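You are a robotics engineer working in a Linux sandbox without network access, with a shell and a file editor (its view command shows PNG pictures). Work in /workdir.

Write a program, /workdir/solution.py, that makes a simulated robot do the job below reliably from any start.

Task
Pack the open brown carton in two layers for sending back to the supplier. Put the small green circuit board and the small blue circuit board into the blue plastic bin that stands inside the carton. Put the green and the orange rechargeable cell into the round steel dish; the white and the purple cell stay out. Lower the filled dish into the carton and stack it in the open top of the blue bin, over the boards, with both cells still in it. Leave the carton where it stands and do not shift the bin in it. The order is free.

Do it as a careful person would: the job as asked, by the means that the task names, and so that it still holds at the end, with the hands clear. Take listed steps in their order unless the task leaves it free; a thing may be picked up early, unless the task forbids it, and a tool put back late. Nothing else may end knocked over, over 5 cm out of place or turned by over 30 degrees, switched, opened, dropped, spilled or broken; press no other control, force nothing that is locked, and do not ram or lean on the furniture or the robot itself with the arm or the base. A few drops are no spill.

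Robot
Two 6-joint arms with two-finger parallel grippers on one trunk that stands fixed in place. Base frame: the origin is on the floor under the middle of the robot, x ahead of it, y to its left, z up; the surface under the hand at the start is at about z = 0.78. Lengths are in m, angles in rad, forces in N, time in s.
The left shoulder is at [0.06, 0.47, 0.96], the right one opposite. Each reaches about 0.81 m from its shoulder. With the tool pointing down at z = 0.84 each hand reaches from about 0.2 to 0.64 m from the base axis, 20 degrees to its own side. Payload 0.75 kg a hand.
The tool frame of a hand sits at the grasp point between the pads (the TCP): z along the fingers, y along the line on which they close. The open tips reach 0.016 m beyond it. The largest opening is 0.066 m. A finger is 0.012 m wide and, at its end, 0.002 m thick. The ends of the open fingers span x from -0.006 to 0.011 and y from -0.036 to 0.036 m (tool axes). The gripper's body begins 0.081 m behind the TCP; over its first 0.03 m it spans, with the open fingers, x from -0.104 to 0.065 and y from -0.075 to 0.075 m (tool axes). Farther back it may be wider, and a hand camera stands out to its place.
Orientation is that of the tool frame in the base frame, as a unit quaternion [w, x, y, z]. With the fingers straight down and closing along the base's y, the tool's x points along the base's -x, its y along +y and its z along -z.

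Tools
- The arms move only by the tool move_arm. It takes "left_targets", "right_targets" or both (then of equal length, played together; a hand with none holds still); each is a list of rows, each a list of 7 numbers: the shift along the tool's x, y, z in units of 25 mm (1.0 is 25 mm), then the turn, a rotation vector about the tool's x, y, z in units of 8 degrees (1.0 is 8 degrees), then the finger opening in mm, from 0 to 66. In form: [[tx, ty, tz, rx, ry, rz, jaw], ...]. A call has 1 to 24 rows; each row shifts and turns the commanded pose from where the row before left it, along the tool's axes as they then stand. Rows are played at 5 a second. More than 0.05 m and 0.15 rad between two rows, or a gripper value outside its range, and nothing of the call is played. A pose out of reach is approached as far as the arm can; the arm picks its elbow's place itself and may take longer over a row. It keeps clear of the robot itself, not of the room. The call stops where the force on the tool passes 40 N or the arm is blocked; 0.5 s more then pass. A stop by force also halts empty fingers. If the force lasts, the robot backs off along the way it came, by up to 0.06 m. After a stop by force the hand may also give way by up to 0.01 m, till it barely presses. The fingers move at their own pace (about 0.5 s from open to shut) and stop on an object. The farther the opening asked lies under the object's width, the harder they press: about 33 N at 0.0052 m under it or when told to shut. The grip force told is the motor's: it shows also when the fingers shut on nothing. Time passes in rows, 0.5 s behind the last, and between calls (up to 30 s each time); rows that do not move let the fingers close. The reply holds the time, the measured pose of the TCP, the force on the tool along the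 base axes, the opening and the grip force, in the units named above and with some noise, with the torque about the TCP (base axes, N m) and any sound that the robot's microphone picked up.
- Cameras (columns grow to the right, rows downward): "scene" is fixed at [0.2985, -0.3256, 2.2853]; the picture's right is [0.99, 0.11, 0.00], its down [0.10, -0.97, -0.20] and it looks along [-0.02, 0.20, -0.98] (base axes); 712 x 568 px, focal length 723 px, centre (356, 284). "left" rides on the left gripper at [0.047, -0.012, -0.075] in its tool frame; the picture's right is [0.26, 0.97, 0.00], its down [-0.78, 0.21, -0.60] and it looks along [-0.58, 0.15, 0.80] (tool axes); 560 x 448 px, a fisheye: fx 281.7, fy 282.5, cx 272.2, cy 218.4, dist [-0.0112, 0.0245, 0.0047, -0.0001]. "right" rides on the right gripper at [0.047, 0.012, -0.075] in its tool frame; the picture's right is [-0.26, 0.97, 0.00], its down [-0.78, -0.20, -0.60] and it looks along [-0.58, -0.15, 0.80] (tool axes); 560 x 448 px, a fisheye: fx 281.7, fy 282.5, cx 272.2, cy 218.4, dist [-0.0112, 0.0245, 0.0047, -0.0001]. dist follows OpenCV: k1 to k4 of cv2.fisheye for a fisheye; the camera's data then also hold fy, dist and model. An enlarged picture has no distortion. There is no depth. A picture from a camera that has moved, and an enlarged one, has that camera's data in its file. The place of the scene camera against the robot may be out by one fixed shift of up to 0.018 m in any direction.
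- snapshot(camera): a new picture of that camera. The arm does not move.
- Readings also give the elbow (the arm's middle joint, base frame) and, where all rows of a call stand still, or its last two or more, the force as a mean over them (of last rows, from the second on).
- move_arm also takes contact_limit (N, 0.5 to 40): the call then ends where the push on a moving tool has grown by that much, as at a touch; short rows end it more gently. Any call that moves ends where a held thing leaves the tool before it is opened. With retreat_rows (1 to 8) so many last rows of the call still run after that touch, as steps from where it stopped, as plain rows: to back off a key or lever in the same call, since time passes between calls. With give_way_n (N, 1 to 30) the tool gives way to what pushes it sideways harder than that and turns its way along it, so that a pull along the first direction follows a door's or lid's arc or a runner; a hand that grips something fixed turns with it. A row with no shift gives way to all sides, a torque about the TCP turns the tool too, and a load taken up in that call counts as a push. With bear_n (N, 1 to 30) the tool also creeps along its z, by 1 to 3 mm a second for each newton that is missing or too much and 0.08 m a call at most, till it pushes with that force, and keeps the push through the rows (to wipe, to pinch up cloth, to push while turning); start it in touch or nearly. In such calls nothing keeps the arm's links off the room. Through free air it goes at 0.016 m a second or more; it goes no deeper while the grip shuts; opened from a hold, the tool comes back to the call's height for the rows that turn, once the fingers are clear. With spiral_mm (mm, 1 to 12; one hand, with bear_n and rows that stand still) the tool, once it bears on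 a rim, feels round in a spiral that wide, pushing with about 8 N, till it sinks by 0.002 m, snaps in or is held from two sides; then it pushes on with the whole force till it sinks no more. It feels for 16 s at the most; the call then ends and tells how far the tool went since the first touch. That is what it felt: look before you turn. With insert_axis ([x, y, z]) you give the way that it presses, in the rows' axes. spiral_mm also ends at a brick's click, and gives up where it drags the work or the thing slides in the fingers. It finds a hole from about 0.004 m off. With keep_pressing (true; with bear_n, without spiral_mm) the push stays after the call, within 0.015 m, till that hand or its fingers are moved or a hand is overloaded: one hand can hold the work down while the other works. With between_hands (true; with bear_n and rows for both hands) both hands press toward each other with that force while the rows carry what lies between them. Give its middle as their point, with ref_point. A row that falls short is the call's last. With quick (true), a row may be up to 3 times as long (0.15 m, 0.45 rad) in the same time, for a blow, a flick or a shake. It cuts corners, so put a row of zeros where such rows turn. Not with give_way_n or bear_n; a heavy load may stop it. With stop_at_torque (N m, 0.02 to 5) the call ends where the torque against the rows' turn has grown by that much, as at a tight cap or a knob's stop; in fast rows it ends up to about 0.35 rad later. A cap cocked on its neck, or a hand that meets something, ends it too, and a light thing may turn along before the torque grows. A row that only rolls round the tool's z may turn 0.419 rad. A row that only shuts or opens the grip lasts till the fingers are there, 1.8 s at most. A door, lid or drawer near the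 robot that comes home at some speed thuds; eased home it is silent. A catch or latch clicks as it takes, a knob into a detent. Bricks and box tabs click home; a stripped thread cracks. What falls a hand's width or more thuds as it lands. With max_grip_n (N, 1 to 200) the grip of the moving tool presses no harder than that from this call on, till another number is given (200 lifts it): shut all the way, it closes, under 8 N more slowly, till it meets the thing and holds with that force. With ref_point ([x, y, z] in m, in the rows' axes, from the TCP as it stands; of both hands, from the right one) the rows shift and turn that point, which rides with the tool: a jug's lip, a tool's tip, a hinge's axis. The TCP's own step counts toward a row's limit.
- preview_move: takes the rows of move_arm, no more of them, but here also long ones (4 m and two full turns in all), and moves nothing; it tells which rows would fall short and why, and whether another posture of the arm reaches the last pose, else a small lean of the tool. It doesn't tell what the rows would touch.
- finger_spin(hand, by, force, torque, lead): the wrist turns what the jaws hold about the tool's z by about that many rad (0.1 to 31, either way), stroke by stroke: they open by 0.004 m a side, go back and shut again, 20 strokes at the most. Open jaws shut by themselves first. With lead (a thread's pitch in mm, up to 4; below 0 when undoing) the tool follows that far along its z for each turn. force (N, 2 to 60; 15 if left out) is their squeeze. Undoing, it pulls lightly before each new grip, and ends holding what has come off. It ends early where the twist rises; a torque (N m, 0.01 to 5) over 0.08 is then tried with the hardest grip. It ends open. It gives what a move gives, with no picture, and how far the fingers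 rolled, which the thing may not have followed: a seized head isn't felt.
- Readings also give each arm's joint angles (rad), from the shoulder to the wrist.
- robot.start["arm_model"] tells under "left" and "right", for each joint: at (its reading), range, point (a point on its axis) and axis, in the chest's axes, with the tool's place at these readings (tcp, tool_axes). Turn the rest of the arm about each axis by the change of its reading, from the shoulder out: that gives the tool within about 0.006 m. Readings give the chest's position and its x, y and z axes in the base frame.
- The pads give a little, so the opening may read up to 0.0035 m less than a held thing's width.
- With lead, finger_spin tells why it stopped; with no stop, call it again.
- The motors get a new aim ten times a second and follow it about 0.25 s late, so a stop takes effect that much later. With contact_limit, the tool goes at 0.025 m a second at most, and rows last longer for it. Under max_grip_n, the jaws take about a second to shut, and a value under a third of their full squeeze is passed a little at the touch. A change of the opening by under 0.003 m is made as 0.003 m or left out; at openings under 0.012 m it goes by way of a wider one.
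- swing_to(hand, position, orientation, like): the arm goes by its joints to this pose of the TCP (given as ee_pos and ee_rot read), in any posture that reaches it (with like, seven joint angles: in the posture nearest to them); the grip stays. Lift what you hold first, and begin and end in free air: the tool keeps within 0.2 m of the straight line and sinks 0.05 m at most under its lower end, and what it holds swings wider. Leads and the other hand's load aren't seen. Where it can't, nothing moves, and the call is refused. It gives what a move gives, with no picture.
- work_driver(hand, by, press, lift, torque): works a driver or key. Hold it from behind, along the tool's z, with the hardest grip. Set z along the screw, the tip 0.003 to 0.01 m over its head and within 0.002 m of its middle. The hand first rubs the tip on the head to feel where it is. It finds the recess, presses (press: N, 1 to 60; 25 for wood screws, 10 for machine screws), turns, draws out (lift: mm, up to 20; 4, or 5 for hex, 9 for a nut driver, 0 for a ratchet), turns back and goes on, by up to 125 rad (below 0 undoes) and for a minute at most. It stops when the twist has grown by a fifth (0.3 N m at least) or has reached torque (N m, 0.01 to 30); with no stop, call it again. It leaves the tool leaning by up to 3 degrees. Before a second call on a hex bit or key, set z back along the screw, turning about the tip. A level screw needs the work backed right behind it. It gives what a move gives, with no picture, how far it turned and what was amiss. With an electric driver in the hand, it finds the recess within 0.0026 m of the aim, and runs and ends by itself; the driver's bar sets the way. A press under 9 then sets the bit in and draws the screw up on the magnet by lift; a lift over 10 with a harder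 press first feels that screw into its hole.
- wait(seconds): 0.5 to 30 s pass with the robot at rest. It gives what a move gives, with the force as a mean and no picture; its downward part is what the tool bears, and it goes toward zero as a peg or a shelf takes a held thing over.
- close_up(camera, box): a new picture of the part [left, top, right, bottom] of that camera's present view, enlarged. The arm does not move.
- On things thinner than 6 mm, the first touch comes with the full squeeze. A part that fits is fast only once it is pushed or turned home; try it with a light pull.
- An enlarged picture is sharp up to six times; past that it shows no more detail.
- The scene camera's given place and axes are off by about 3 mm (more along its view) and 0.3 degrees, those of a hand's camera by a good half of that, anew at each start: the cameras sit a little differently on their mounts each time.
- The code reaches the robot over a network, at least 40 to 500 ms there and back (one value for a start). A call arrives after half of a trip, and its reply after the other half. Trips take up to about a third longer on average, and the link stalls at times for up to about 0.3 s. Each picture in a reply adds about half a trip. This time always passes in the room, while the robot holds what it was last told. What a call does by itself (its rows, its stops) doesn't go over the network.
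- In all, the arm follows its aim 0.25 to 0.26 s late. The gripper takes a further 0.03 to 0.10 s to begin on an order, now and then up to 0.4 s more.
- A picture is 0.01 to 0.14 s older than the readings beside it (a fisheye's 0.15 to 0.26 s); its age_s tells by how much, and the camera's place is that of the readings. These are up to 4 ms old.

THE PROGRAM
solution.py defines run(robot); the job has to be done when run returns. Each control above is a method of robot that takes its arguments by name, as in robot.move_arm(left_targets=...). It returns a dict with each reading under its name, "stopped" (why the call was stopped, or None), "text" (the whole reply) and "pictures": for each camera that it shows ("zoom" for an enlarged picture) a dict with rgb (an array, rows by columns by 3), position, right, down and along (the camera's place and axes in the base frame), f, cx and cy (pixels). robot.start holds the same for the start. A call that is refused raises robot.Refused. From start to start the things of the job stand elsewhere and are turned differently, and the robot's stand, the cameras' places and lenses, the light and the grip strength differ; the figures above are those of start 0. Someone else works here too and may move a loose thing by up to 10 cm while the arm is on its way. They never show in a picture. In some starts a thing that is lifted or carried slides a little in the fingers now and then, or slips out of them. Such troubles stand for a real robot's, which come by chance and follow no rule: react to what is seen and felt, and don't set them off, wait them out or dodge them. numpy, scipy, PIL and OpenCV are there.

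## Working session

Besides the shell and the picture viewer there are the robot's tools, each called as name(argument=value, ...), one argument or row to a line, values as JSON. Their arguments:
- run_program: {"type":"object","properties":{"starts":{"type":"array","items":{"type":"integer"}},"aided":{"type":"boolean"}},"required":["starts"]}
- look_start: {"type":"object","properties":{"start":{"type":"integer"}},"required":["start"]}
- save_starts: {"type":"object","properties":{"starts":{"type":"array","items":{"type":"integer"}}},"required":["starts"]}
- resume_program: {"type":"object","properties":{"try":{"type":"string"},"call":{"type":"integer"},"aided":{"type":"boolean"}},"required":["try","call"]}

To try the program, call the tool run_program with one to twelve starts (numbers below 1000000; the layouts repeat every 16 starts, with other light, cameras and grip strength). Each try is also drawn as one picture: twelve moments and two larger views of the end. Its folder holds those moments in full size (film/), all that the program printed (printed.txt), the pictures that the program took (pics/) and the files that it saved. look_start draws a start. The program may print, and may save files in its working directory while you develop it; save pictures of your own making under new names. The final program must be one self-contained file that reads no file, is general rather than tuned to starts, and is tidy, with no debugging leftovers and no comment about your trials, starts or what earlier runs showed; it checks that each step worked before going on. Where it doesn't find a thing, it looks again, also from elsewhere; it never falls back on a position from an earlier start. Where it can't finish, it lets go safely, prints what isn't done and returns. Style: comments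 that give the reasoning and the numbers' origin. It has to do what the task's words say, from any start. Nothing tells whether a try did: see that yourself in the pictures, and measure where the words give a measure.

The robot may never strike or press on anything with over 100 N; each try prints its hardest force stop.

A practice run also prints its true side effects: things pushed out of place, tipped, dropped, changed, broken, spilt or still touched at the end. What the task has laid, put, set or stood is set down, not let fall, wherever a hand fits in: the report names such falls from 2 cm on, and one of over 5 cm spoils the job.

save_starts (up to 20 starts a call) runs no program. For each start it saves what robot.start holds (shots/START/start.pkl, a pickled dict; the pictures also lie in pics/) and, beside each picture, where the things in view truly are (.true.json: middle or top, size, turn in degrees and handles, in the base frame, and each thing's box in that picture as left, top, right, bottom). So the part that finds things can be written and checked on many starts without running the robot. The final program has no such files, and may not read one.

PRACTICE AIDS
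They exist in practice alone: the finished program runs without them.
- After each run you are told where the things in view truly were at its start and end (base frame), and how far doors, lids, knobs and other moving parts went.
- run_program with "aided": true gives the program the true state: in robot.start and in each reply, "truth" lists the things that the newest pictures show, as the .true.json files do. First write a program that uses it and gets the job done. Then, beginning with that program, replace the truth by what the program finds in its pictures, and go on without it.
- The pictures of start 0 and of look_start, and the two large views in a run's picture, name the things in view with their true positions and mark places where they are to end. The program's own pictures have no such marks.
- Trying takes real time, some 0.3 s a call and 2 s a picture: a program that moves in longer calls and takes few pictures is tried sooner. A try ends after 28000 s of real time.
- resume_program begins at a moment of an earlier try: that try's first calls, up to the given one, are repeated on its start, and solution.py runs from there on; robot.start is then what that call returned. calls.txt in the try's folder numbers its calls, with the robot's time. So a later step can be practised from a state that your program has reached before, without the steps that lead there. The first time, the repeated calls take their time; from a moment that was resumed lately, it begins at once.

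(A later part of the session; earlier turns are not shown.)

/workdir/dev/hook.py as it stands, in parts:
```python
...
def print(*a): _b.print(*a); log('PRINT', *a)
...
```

```bash
cd /workdir && cat dev/t11.py; echo ------; cat dev/x_one.py; echo ------; cat dev/hook.py; echo -----; cat dev/ed.py; ls; ls dev
```

```text
# Monte Carlo over synthetic layouts
import os; os.environ['OMP_NUM_THREADS']=os.environ['OPENBLAS_NUM_THREADS']='1'
exec(open('/workdir/dev/t2.py').read().split("if __name__=='__main__':\n    for st")[0])
from multiprocessing import Pool
RANGES=[((.235,.46),(.17,.36))]*2+[((.32,.46),(-.44,-.13))]*2+[((.255,.335),(-.36,-.19))]
def layout(seed):
    rng=np.random.default_rng(seed); job=setup(seed%16); room=job.room; cy=room.carton[1,3]; done=[]
    for i in (4,0,1,2,3):
        t=room.things[i]; (x0,x1),(y0,y1)=RANGES[i]
        while True:
            f=flat_pose(rng.uniform(x0,x1),cy+rng.uniform(y0,y1),t.frame[2,3],rng.uniform(-np.pi,np.pi)*(i!=4)); pts=place(f,t.points)
            if pts[:,0].min()>.18 and outline_distance(place(inverse(room.carton),pts),CARTON).min()>.02 and all(o.distance(place(inverse(o.frame),pts)).min()>(.03 if o is room.dish else .02) for o in done): break
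        t.frame=f; done.append(t)
    return job
def one(seed):
    job=layout(seed); room=job.room; P=job.planner; R=[]
    for t in room.things:
        f=t.frame; arm=min(room.arms,key=lambda arm:np.linalg.norm(arm.shoulder-f[:3,3])); arm.read=job.park_pose(arm)
        out=dict(seed=seed,name=t.name,at=np.round((f[:2,3]-[0,room.carton[1,3]])*1000),yaw=round(yaw_of(f)/DEG)); R.append(out)
        try:
            grip,arm.jaw=P.grasp(arm,t); g=f@grip; out.update(lean=round(np.arccos(-g[2,2])/DEG),op=round(arm.jaw*1000),c=round(P.clearances(arm,g[None],arm.jaw,[t])[0][0]*1000))
            for h,ig in ((.09,()),(max(.03,t.lead_in),[t])): arm.read=P.way(arm,job.above(arm,g,h,t.lead_in),.01,ig)[-1]
            arm.load,arm.held,arm.width=t,inverse(grip),{'b':.025 if arm.jaw>.04 else .019,'c':.05 if arm.jaw>.06 else .014,'d':.003}[t.name.split()[-1][0]]; t.spot='hand'; t.arm=arm; arm.jaw=arm.width
            sup=room.support(t.goal,t)[0]; rest=P.rest(arm,t.goal,arm.width+.011)
            out.update(z=round((rest[2,3]-t.rest)*1000))
            room.note(t,t.goal,sup@flat_pose(*rest[:2,3],t.rest,yaw_of(rest)))
        except Setback as e: out['fail']=str(e); t.spot='bench'
        arm.load=None
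    return R
if __name__=='__main__':
    with Pool(2) as p: R=sum(p.map(one,range(int(sys.argv[1]),int(sys.argv[2]))),[])
    pickle.dump(R,open('/tmp/mc2.pkl','wb'))
    print(len(R)//5,'layouts; fails',sum('fail' in r for r in R),'high',sum(r.get('z',0)>19 for r in R),'tight',sum(r.get('c',99)<5 for r in R))
    for r in R:
        if 'fail' in r or r.get('z',0)>19: print(*r.values())
------
def _run(robot):
    job = Job(robot); room = job.room
    for t in room.things[1:]: t.tries = TRIES
    job.pack()
------


# ======== development hook (never part of the final file)
import pickle as _pk, builtins as _b, traceback as _tb, time as _time
np.set_printoptions(precision=1, suppress=True, linewidth=200)
_f = open('log.txt', 'w'); _LOG = []; _S = {'clock': 0, 'truth': {}, 'n': 0}
def log(*a): _b.print('%5.1f #%d' % (_S['clock'], _S['n']), *a, file=_f, flush=True)
def print(*a): _b.print(*a); log('PRINT', *a)
_NAMES = {'open carton': 'carton', 'repair bin': 'bin', 'green relay board': 'green board', 'burnt blue relay board': 'blue board', 'green rechargeable cell': 'green cell', 'orange rechargeable cell': 'orange cell', 'steel parts dish': 'dish'}
class _Rec:
    def __init__(s, robot): s._r = robot; s.start = robot.start; s.Refused = robot.Refused; _LOG.append(('start', {}, robot.start)); s._t(robot.start)
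    def _t(s, r):
        for t in r.get('truth') or []:
            if t['name'] in _NAMES: _S['truth'][_NAMES[t['name']]] = t
    def __getattr__(s, name):
        def call(**k):
            r = getattr(s._r, name)(**k); _S['n'] += 1; _LOG.append((name, k, r)); _S['clock'] = r.get('clock', _S['clock']); s._t(r)
            if r.get('stopped'): log('STOPPED', r['stopped'][:150])
            return r
        return call
def _true(name):
    t = _S['truth'].get(name); return '' if t is None else 'true %s yaw %s tilt %s z %s' % (np.array(t['centre']) * 1000, t['yaw'], t['tilt'], t['foot_top_z'])
def _fr(f): return '%s yaw %.0f tilt %.1f' % (f[:3, 3] * 1000, yaw_of(f) / DEG, np.arccos(min(1, abs(f[2, 2]))) / DEG)
_fits = []
_fi = Fit.__init__
def _fit(s, *a, **k): _fi(s, *a, **k); _fits.append('%d:%.2f' % (sum(s.shown), s.share))
Fit.__init__ = _fit
def _wrap(cls, name, after):
    old = getattr(cls, name)
    def new(s, *a, **k):
        _fits.clear(); t = _time.process_time(); r = old(s, *a, **k); after(s, r, _time.process_time() - t, *a, **k); return r
    setattr(cls, name, new)
_wrap(Room, 'locate', lambda s, r, t, v, th, spot, *a, **k: log('  locate', th.name, spot, r, sorted(_fits, key=lambda s: s[-4:]), _fr(th.frame) if r else '', _true(th.name)))
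_wrap(Room, 'see_boxes', lambda s, r, t, v: log('  boxes', r, _fits, s.state[30:] * [1000, 1000, 1 / DEG, 1000, 1000, 1 / DEG]))
_wrap(Room, 'see_load', lambda s, r, t, v, arm: log('  load', r, _fits, 'held', arm.held[:3, 3] * 1000, _fr(arm.tool @ arm.held), _true(arm.load.name)))
_wrap(Room, 'hand_view', lambda s, r, t, arm: log('look', arm.side, _fr(arm.tool), 'open %.1f' % (arm.opening * 1000), 'off', arm.errors[:6] / DEG, _fits and arm.mount is not None and arm.mount[:3] * 1000))
_wrap(Planner, 'check', lambda s, r, t, arm, tool, op, ig, what: log('plan', what, _fr(tool), 'open %.0f' % (op * 1000), 'clear', np.ravel(s.clearances(arm, tool[None], op, ig)) * 1000, 'strain %.2f' % arm.strain(tool)))
_wrap(Job, 'lower', lambda s, r, t, arm, goal, *a: log('lowered', change_between(goal, arm.tool)[:3] * 1000, _LOG[-1][2].get(arm.side + '_wrist_force')))
_wrap(Arm, 'set_jaw', lambda s, r, t, op: log('jaw', op, s.opening))
import copy as _copy
_ST = {}
def _keep(cls, name):
    old = getattr(cls, name)
    def new(s, *a, **k):
        _ST[_S['n'] + 1] = _copy.deepcopy((s.state, s.cov, [(t.spot, t.frame) for t in s.things], [(m.read, m.opening, m.mount, m.load and s.things.index(m.load), m.held, m.last_look, m.grip) for m in s.arms]))
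        return old(s, *a, **k)
    setattr(cls, name, new)
_keep(Room, 'hand_view'); _keep(Room, 'scene_view')
_cr = Job.creep
def _creep(s, arm, path):
    lags = []; go = s.go
    def g(a, p): r = go(a, p); lags.append(gap(a.tool, p[-1]) * 1000); return r
    s.go = g
    try: return _cr(s, arm, path)
    finally: del s.go; log('creep', np.array(lags))
Job.creep = _creep
_wrap(Arm, 'ease', lambda s, r, t, g: log('ease'))

_run = run
def run(robot):
    for c in ('scene', 'left', 'right'):
        if c not in robot.start['pictures']: robot.start['pictures'][c] = robot.snapshot(camera=c)['pictures'][c]
    try: _run(_Rec(robot))
    except Exception: log(_tb.format_exc()); raise
    finally:
        for n, k, r in _LOG:
            for p in r.get('pictures', {}).values(): p['rgb'] = cv2.imencode('.png', p['rgb'])[1]
        _pk.dump(_LOG, open('log.pkl', 'wb')); _pk.dump(_ST, open('states.pkl', 'wb'))
-----
def sub(p,old,new):
    p='/workdir/parts/'+p+'.py' if not p.endswith('.py') else p
    s=open(p).read(); assert s.count(old)==1,(p,old,s.count(old)); open(p,'w').write(s.replace(old,new))
def between(p,a,b,new):
    p='/workdir/parts/'+p+'.py' if not p.endswith('.py') else p
    s=open(p).read(); assert s.count(a)==1,(a,s.count(a)); i=s.index(a); j=s.index(b,i); open(p,'w').write(s[:i]+new+s[j:])
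__pycache__
dev
parts
parts_029
pics
runs
shots
solution.py
start0
a2.py
a3.py
a5.py
a6.py
a7.py
a8.py
base.py
col.py
e1.py
e2.py
e3.py
e4.py
e5.py
e6.py
e7.py
ed.py
final_a.py
final_b.py
fl.py
hook.py
j1.py
j2.py
j3.py
kin.pkl
lean.py
lib.py
mk.sh
mont.py
moved.py
pics.py
reg.py
regb.py
regd.py
regl.py
regs.py
rs.py
seat.py
seat2.py
short.py
sl.py
st.py
stops.py
sum.sh
t1.py
t10.py
t11.py
t2.py
t3.py
t4.py
t5.py
t6.py
t7.py
t8.py
t9.py
x_decoy.py
x_dish.py
x_level.py
x_miss.py
x_one.py
```

```bash
cd /workdir && ls shots | head -50 && python - <<'E'
import cv2,numpy as np,glob
ims=[]
for s in range(16):
    f=sorted(glob.glob(f'shots/{s}/pics/*scene.png'))[0]
    im=cv2.imread(f); ims.append(cv2.resize(im[20:460,200:600],(400,440)))
m=np.vstack([np.hstack(ims[i:i+4]) for i in range(0,16,4)]); cv2.imwrite('/tmp/m0.png',m)
E
cat dev/t2.py; cat dev/t7.py; cat dev/t8.py
```

```text
0
1
10
11
12
13
14
15
16
17
18
19
2
3
4
5
6
7
8
9
exec(open('/workdir/dev/t1.py').read().split("if __name__")[0])
def fr(f): return '%s yaw %.0f lean %.0f'%(f[:3,3]*1000,yaw_of(f[:3,:3]@DOWN)/DEG,np.arccos(min(1,abs(f[2,2])))/DEG)
def setup(st):
    S=pickle.load(open(f'/workdir/shots/{st}/start.pkl','rb')); T={}
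    for c in ('scene','left','right'): true_frames(json.load(open(f'/workdir/shots/{st}/pics/000_{c}.true.json'))['things'],T)
    job=Job(Fake(S)); room=job.room; b=T['bin']; room.state[30:]=[b[0,3],b[1,3]+.001,DEG,b[0,3],b[1,3],4*DEG]
    for t in room.things: t.spot,t.frame='bench',T[t.name]
    room.clutter=[(0.01,np.ones((5,5)))]
    return job
def play(job,verbose=True):
    room=job.room; P=job.planner
    for t in room.things:
        arm=room.arms[t not in room.boards]; arm.read=job.park_pose(arm); t0=time.time()
        def way(goal,ig=()):
            p=P.way(arm,goal,0.01,ig); arm.read=p[-1]; return '%.0f@%.0f'%(P.clearances(arm,p,arm.jaw,ig)[0].min()*1000,p[:,2,3].max()*1000)
        try:
            grip,arm.jaw=P.grasp(arm,t); g=t.frame@grip; out=[t.name,fr(g),'op %.0f c %.0f s %.2f'%(arm.jaw*1000,P.clearances(arm,g[None],arm.jaw,[t])[0][0]*1000,arm.strain(g))]
            out+=[way(job.above(arm,g,.09,t.lead_in)),way(job.above(arm,g,.03,t.lead_in),[t])]
            arm.load,arm.held,arm.width=t,inverse(grip),{'b':.025,'c':.05 if arm.jaw>.06 else .014,'d':.003}[t.name.split()[-1][0]]; t.spot='hand'; t.arm=arm; arm.jaw=arm.width
            sup=room.support(t.goal,t)[0]; rest=P.rest(arm,t.goal,arm.width+.011); g=sup@rest@grip
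            out+=['|',fr(g),'c %.0f s %.2f'%(P.clearances(arm,g[None],arm.width+.011)[0][0]*1000,arm.strain(g)),'rest',rest[:3,3]*1000,'%.0f'%(np.arccos(rest[2,2])/DEG)]
            top=0.08 if t.goal=='dish' else .985-sup[2,3]
            out+=[way(job.above(arm,g,top)),way(job.above(arm,g,.025))]
            room.note(t,t.goal,sup@flat_pose(*rest[:2,3],t.rest,yaw_of(rest))); arm.load=None
        except Setback as e: out=['FAIL',t.name,e]; arm.load=None
        if verbose or out[0]=='FAIL': print('  ',*out,'%.1fs'%(time.time()-t0))
if __name__=='__main__':
    for st in map(int,sys.argv[1:]): print(st); play(setup(st))
# Monte Carlo: one thing displaced by up to 10 cm; plan grasp and rest for it
import os; os.environ['OMP_NUM_THREADS']=os.environ['OPENBLAS_NUM_THREADS']='1'
exec(open('/workdir/dev/t2.py').read().split("if __name__=='__main__':\n    for st")[0])
from multiprocessing import Pool
def one(a):
    st,seed,kinds=a; rng=np.random.default_rng(seed); job=setup(st); room=job.room; P=job.planner
    t=room.things[rng.choice(kinds)]
    for _ in range(200):
        d=rng.uniform(.04,.10)*heading(rng.uniform(0,6.28)); f=flat_pose(*(t.frame[:2,3]+d[:2]),t.frame[2,3],yaw_of(t.frame)+rng.uniform(-.6,.6))
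        pts=place(f,t.points)
        if pts[:,0].min()<0.195 or pts[:,0].max()>0.5: continue
        if outline_distance(place(inverse(room.carton),pts),CARTON).min()<0.01: continue
        if min(o.distance(place(inverse(o.frame),pts)).min() for o in room.things if o is not t)<0.01: continue
        break
    else: return None
    t.frame=f; arm=min(room.arms,key=lambda arm:np.linalg.norm(arm.shoulder-f[:3,3])); arm.read=job.park_pose(arm)
    out=dict(st=st,seed=seed,name=t.name,at=np.round(f[:2,3]*1000),yaw=round(yaw_of(f)/DEG))
    try:
        grip,arm.jaw=P.grasp(arm,t); g=f@grip; out.update(lean=round(np.arccos(-g[2,2])/DEG),op=round(arm.jaw*1000))
        arm.load,arm.held,arm.width=t,inverse(grip),{'b':.025 if arm.jaw>.04 else .019,'c':.05 if arm.jaw>.06 else .014,'d':.003}[t.name.split()[-1][0]]; t.spot='hand'; t.arm=arm; arm.jaw=arm.width
        rest=P.rest(arm,t.goal,arm.width+.011)
        out.update(z=round((rest[2,3]-t.rest)*1000),low=round(place(rest,t.points)[:,2].min()*1000),tilt=round(np.arccos(abs(rest[2,2]))/DEG))
    except Setback as e: out['fail']=str(e)
    return out
if __name__=='__main__':
    kinds=[int(c) for c in sys.argv[2]]
    with Pool(os.cpu_count()) as p: R=[r for r in p.map(one,[(i%16,i,kinds) for i in range(int(sys.argv[1]))]) if r]
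    pickle.dump(R,open('/tmp/mc.pkl','wb'))
    print(len(R),'fails',sum('fail' in r for r in R))
    for r in R:
        if 'fail' in r: print(r)
    import collections
    for op in sorted({r.get('op') for r in R if 'z' in r}):
        Q=[r for r in R if r.get('op')==op and 'z' in r]
        print('op',op,len(Q),'z',np.percentile([r['z'] for r in Q],[0,50,90,100]),'low',np.percentile([r['low'] for r in Q],[0,50,90,100]),'lean',np.percentile([r['lean'] for r in Q],[0,50,90,100]))
# Monte Carlo: one thing displaced by up to 10 cm; plan grasp and rest for it
import os; os.environ['OMP_NUM_THREADS']=os.environ['OPENBLAS_NUM_THREADS']='1'
exec(open('/workdir/dev/t2.py').read().split("if __name__=='__main__':\n    for st")[0])
from multiprocessing import Pool
def one(a):
    st,seed,kinds=a; rng=np.random.default_rng(seed); job=setup(st); room=job.room; P=job.planner
    t=room.things[rng.choice(kinds)]
    for _ in range(200):
        d=rng.uniform(.04,.10)*heading(rng.uniform(0,6.28)); f=flat_pose(*(t.frame[:2,3]+d[:2]),t.frame[2,3],yaw_of(t.frame)+rng.uniform(-.6,.6))
        pts=place(f,t.points)
        if pts[:,0].min()<0.195 or pts[:,0].max()>0.5: continue
        if not 0.015<outline_distance(place(inverse(room.carton),pts),CARTON).min()<0.06: continue
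        if min(o.distance(place(inverse(o.frame),pts)).min() for o in room.things if o is not t)<0.01: continue
        break
    else: return None
    t.frame=f; arm=min(room.arms,key=lambda arm:np.linalg.norm(arm.shoulder-f[:3,3])); arm.read=job.park_pose(arm)
    out=dict(st=st,seed=seed,name=t.name,at=np.round(f[:2,3]*1000),yaw=round(yaw_of(f)/DEG))
    try:
        grip,arm.jaw=P.grasp(arm,t); g=f@grip; out.update(lean=round(np.arccos(-g[2,2])/DEG),op=round(arm.jaw*1000))
        arm.load,arm.held,arm.width=t,inverse(grip),{'b':.025 if arm.jaw>.04 else .019,'c':.05 if arm.jaw>.06 else .014,'d':.003}[t.name.split()[-1][0]]; t.spot='hand'; t.arm=arm; arm.jaw=arm.width
        rest=P.rest(arm,t.goal,arm.width+.011)
        out.update(z=round((rest[2,3]-t.rest)*1000),low=round(place(rest,t.points)[:,2].min()*1000),tilt=round(np.arccos(abs(rest[2,2]))/DEG))
    except Setback as e: out['fail']=str(e)
    return out
if __name__=='__main__':
    kinds=[int(c) for c in sys.argv[2]]
    with Pool(os.cpu_count()) as p: R=[r for r in p.map(one,[(i%16,i,kinds) for i in range(int(sys.argv[1]))]) if r]
    pickle.dump(R,open('/tmp/mc.pkl','wb'))
    print(len(R),'fails',sum('fail' in r for r in R))
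    for r in R:
        if 'fail' in r: print(r)
    import collections
    for op in sorted({r.get('op') for r in R if 'z' in r}):
        Q=[r for r in R if r.get('op')==op and 'z' in r]
        print('op',op,len(Q),'z',np.percentile([r['z'] for r in Q],[0,50,90,100]),'low',np.percentile([r['low'] for r in Q],[0,50,90,100]),'lean',np.percentile([r['lean'] for r in Q],[0,50,90,100]))
```

View /tmp/m0.png

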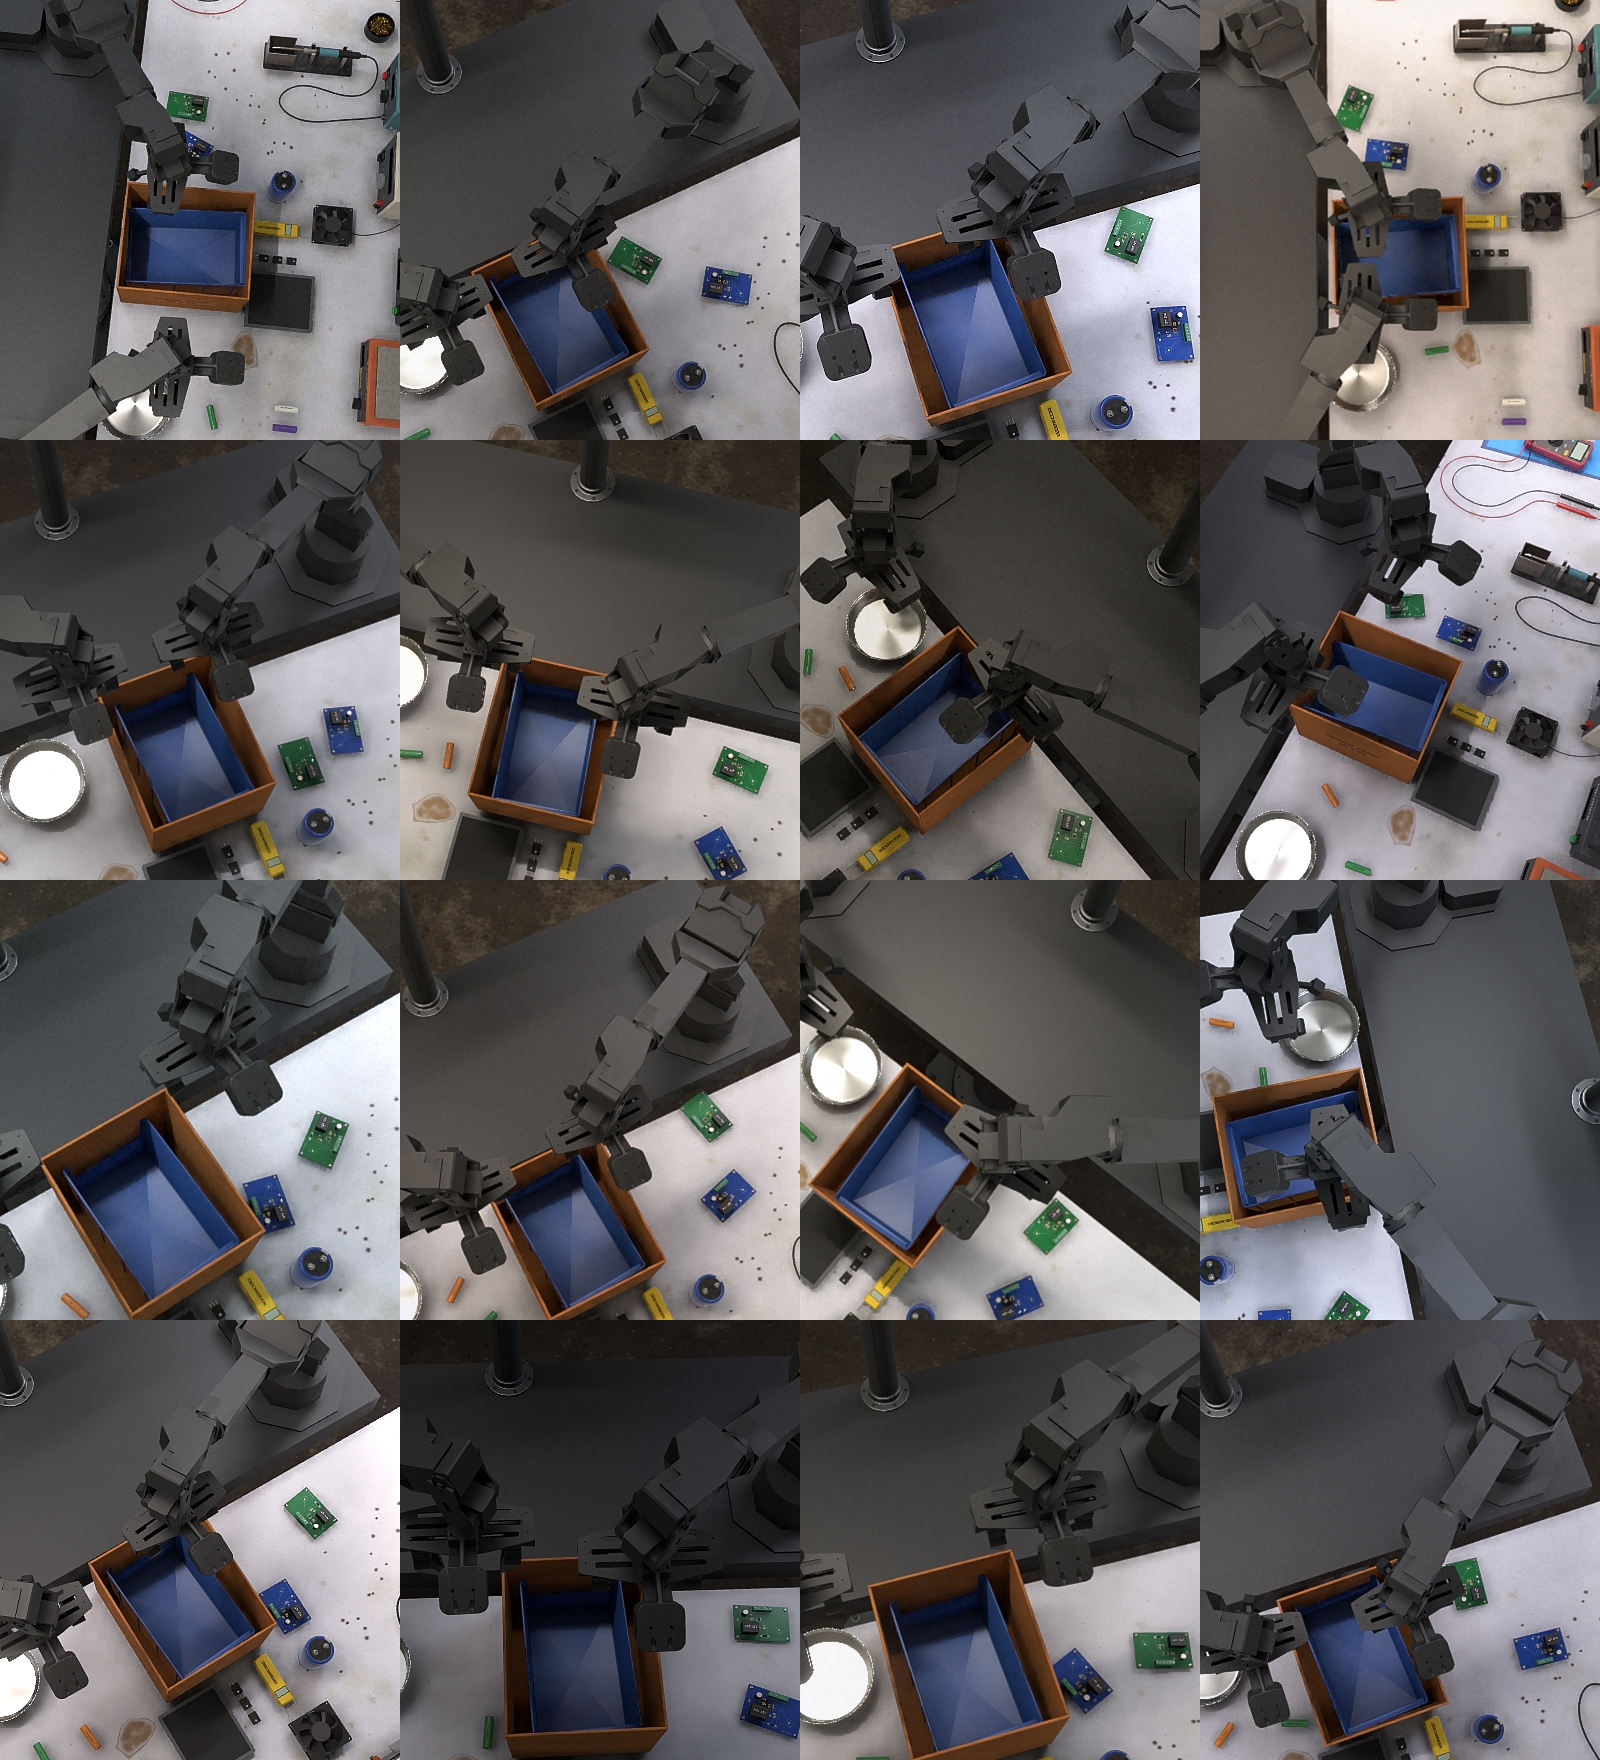

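```bash
cd /workdir && python - <<'E'
import pickle,numpy as np
R=pickle.load(open('/tmp/mc2.pkl','rb')); print(len(R))
B=[r for r in R if 'board' in r['name']]
for op in (30,43):
  for lo,hi in ((0,3),(3,8),(8,15),(15,25),(25,50)):
    Q=[r for r in B if r.get('op')==op and lo<=r['lean']<hi]
    z=[r['z'] for r in Q if 'z' in r]
    if Q: print(op,lo,hi,len(Q),'fail',sum('fail' in r for r in Q),np.percentile(z,[0,25,50,75,90,100]) if z else '')
print(np.bincount([r['z'] for r in B if 'z' in r]))
for r in R:
    if 'fail' in r: print(r)
E
sed -n 250,275p parts/p5.py; ls runs | tail -30; cat runs/042_start310/printed.txt; sed -n 1,60p runs/042_start310/calls.txt | cut -c1-160
```

```text
1300
30 0 3 6 fail 0 [ 4.  10.5 13.5 18.  19.  19. ]
30 3 8 4 fail 0 [ 4.   15.25 20.   21.   21.   21.  ]
30 8 15 5 fail 0 [19.  20.  20.  21.  21.6 22. ]
30 15 25 11 fail 0 [20.  21.5 23.  24.  26.  26. ]
30 25 50 1 fail 1 
43 0 3 401 fail 0 [11. 12. 13. 15. 17. 21.]
43 3 8 41 fail 0 [12. 13. 14. 15. 16. 20.]
43 8 15 30 fail 0 [ 7. 12. 13. 14. 16. 19.]
43 15 25 15 fail 0 [ 8.  12.5 15.  17.5 18.6 20. ]
43 25 50 6 fail 2 [10.   11.5  17.   22.25 22.7  23.  ]
[  0   0   0   0   2   0   0   1   1   2   5   9 125 102  51  78  53  46
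  11   7   8   5   4   3   2   0   2]
{'seed': 13, 'name': 'orange cell', 'at': array([ 429., -136.]), 'yaw': 14, 'fail': 'the right hand has no room or reach to take the orange cell'}
{'seed': 28, 'name': 'green board', 'at': array([242., 180.]), 'yaw': -61, 'lean': 39, 'op': 43, 'c': 14, 'fail': 'the left hand has no room or reach to set the green board down'}
{'seed': 48, 'name': 'blue board', 'at': array([282., 190.]), 'yaw': -149, 'lean': 30, 'op': 30, 'c': 14, 'fail': 'the left hand has no room or reach to set the blue board down'}
{'seed': 137, 'name': 'blue board', 'at': array([237., 356.]), 'yaw': -155, 'lean': 41, 'op': 43, 'c': 24, 'fail': 'the left hand has no room or reach to set the blue board down'}

    @property
    def carton(self):
        return self.boxes_at(self.state[BOXES])[0]

    @property
    def bin(self):
        return self.boxes_at(self.state[BOXES])[1]

    # ------------ pictures

    def attach(self, view, base, rates):
        """Tie the view's camera to the filter: it rides on `base`, which is off by rates @ state."""
        riding = inverse(base) @ view.frame
        view.rates = rates
        view.camera = lambda change: nudged(base, rates @ self.state + change) @ riding
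        view.frame = view.camera(0)
        return view

    def scene_view(self, whole=None, around=None, half=None):
        """The scene camera's picture, or, given that, a new enlarged one that reaches `half` around a point."""
        if whole is None:
            picture = self.robot.snapshot(camera="scene")["pictures"]["scene"]
        else:
            size = half * whole.focal[0] / np.linalg.norm(around - whole.frame[:3, 3]) * whole.size / whole.size[1]
            middle = np.clip(whole.pixels(around), size, whole.size - size)
034_start206
034_start207
034_start208
034_start209
034_start210
034_start211
035_start211
036_start211
037_start211
038_start211
039_start211
040_start206
041_start206
042_start300
042_start301
042_start302
042_start303
042_start304
042_start305
042_start306
042_start307
042_start308
042_start309
042_start310
042_start311
043_start310
044_start306
045_start306
046_start306
047_start306
Setback: the green board is not where it was
1 4.3 s move_arm
2 7.8 s move_arm
3 8.0 s snapshot
4 8.9 s close_up
5 9.3 s close_up
6 10.5 s close_up
7 11.6 s close_up
8 13.1 s close_up
9 14.6 s close_up
10 18.8 s move_arm
11 19.0 s snapshot
12 21.2 s move_arm
13 21.3 s snapshot
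14 24.6 s move_arm
15 24.8 s snapshot
16 29.2 s move_arm
17 29.4 s snapshot
18 29.7 s close_up
19 30.9 s close_up
20 32.3 s close_up
21 33.7 s close_up
22 35.2 s close_up
23 39.9 s move_arm
24 40.0 s snapshot
25 42.1 s move_arm
26 43.8 s move_arm
27 45.4 s move_arm
28 45.6 s snapshot
29 50.1 s move_arm
30 50.3 s snapshot
31 50.6 s close_up
32 51.9 s close_up
33 53.2 s close_up
34 54.7 s close_up
35 56.3 s close_up
36 61.1 s move_arm
37 61.2 s snapshot
38 63.2 s move_arm
39 64.8 s move_arm
40 66.3 s move_arm
41 66.5 s snapshot
42 68.4 s move_arm
43 69.7 s move_arm
44 71.3 s move_arm
45 73.6 s move_arm
46 73.8 s snapshot
47 76.8 s move_arm
48 76.9 s snapshot
49 80.8 s move_arm
50 81.0 s snapshot
51 82.8 s move_arm
52 84.5 s move_arm
53 86.1 s move_arm
54 87.8 s move_arm
55 89.3 s move_arm
56 90.7 s move_arm
57 92.2 s move_arm
58 92.4 s snapshot
59 94.2 s move_arm
60 95.8 s move_arm
```

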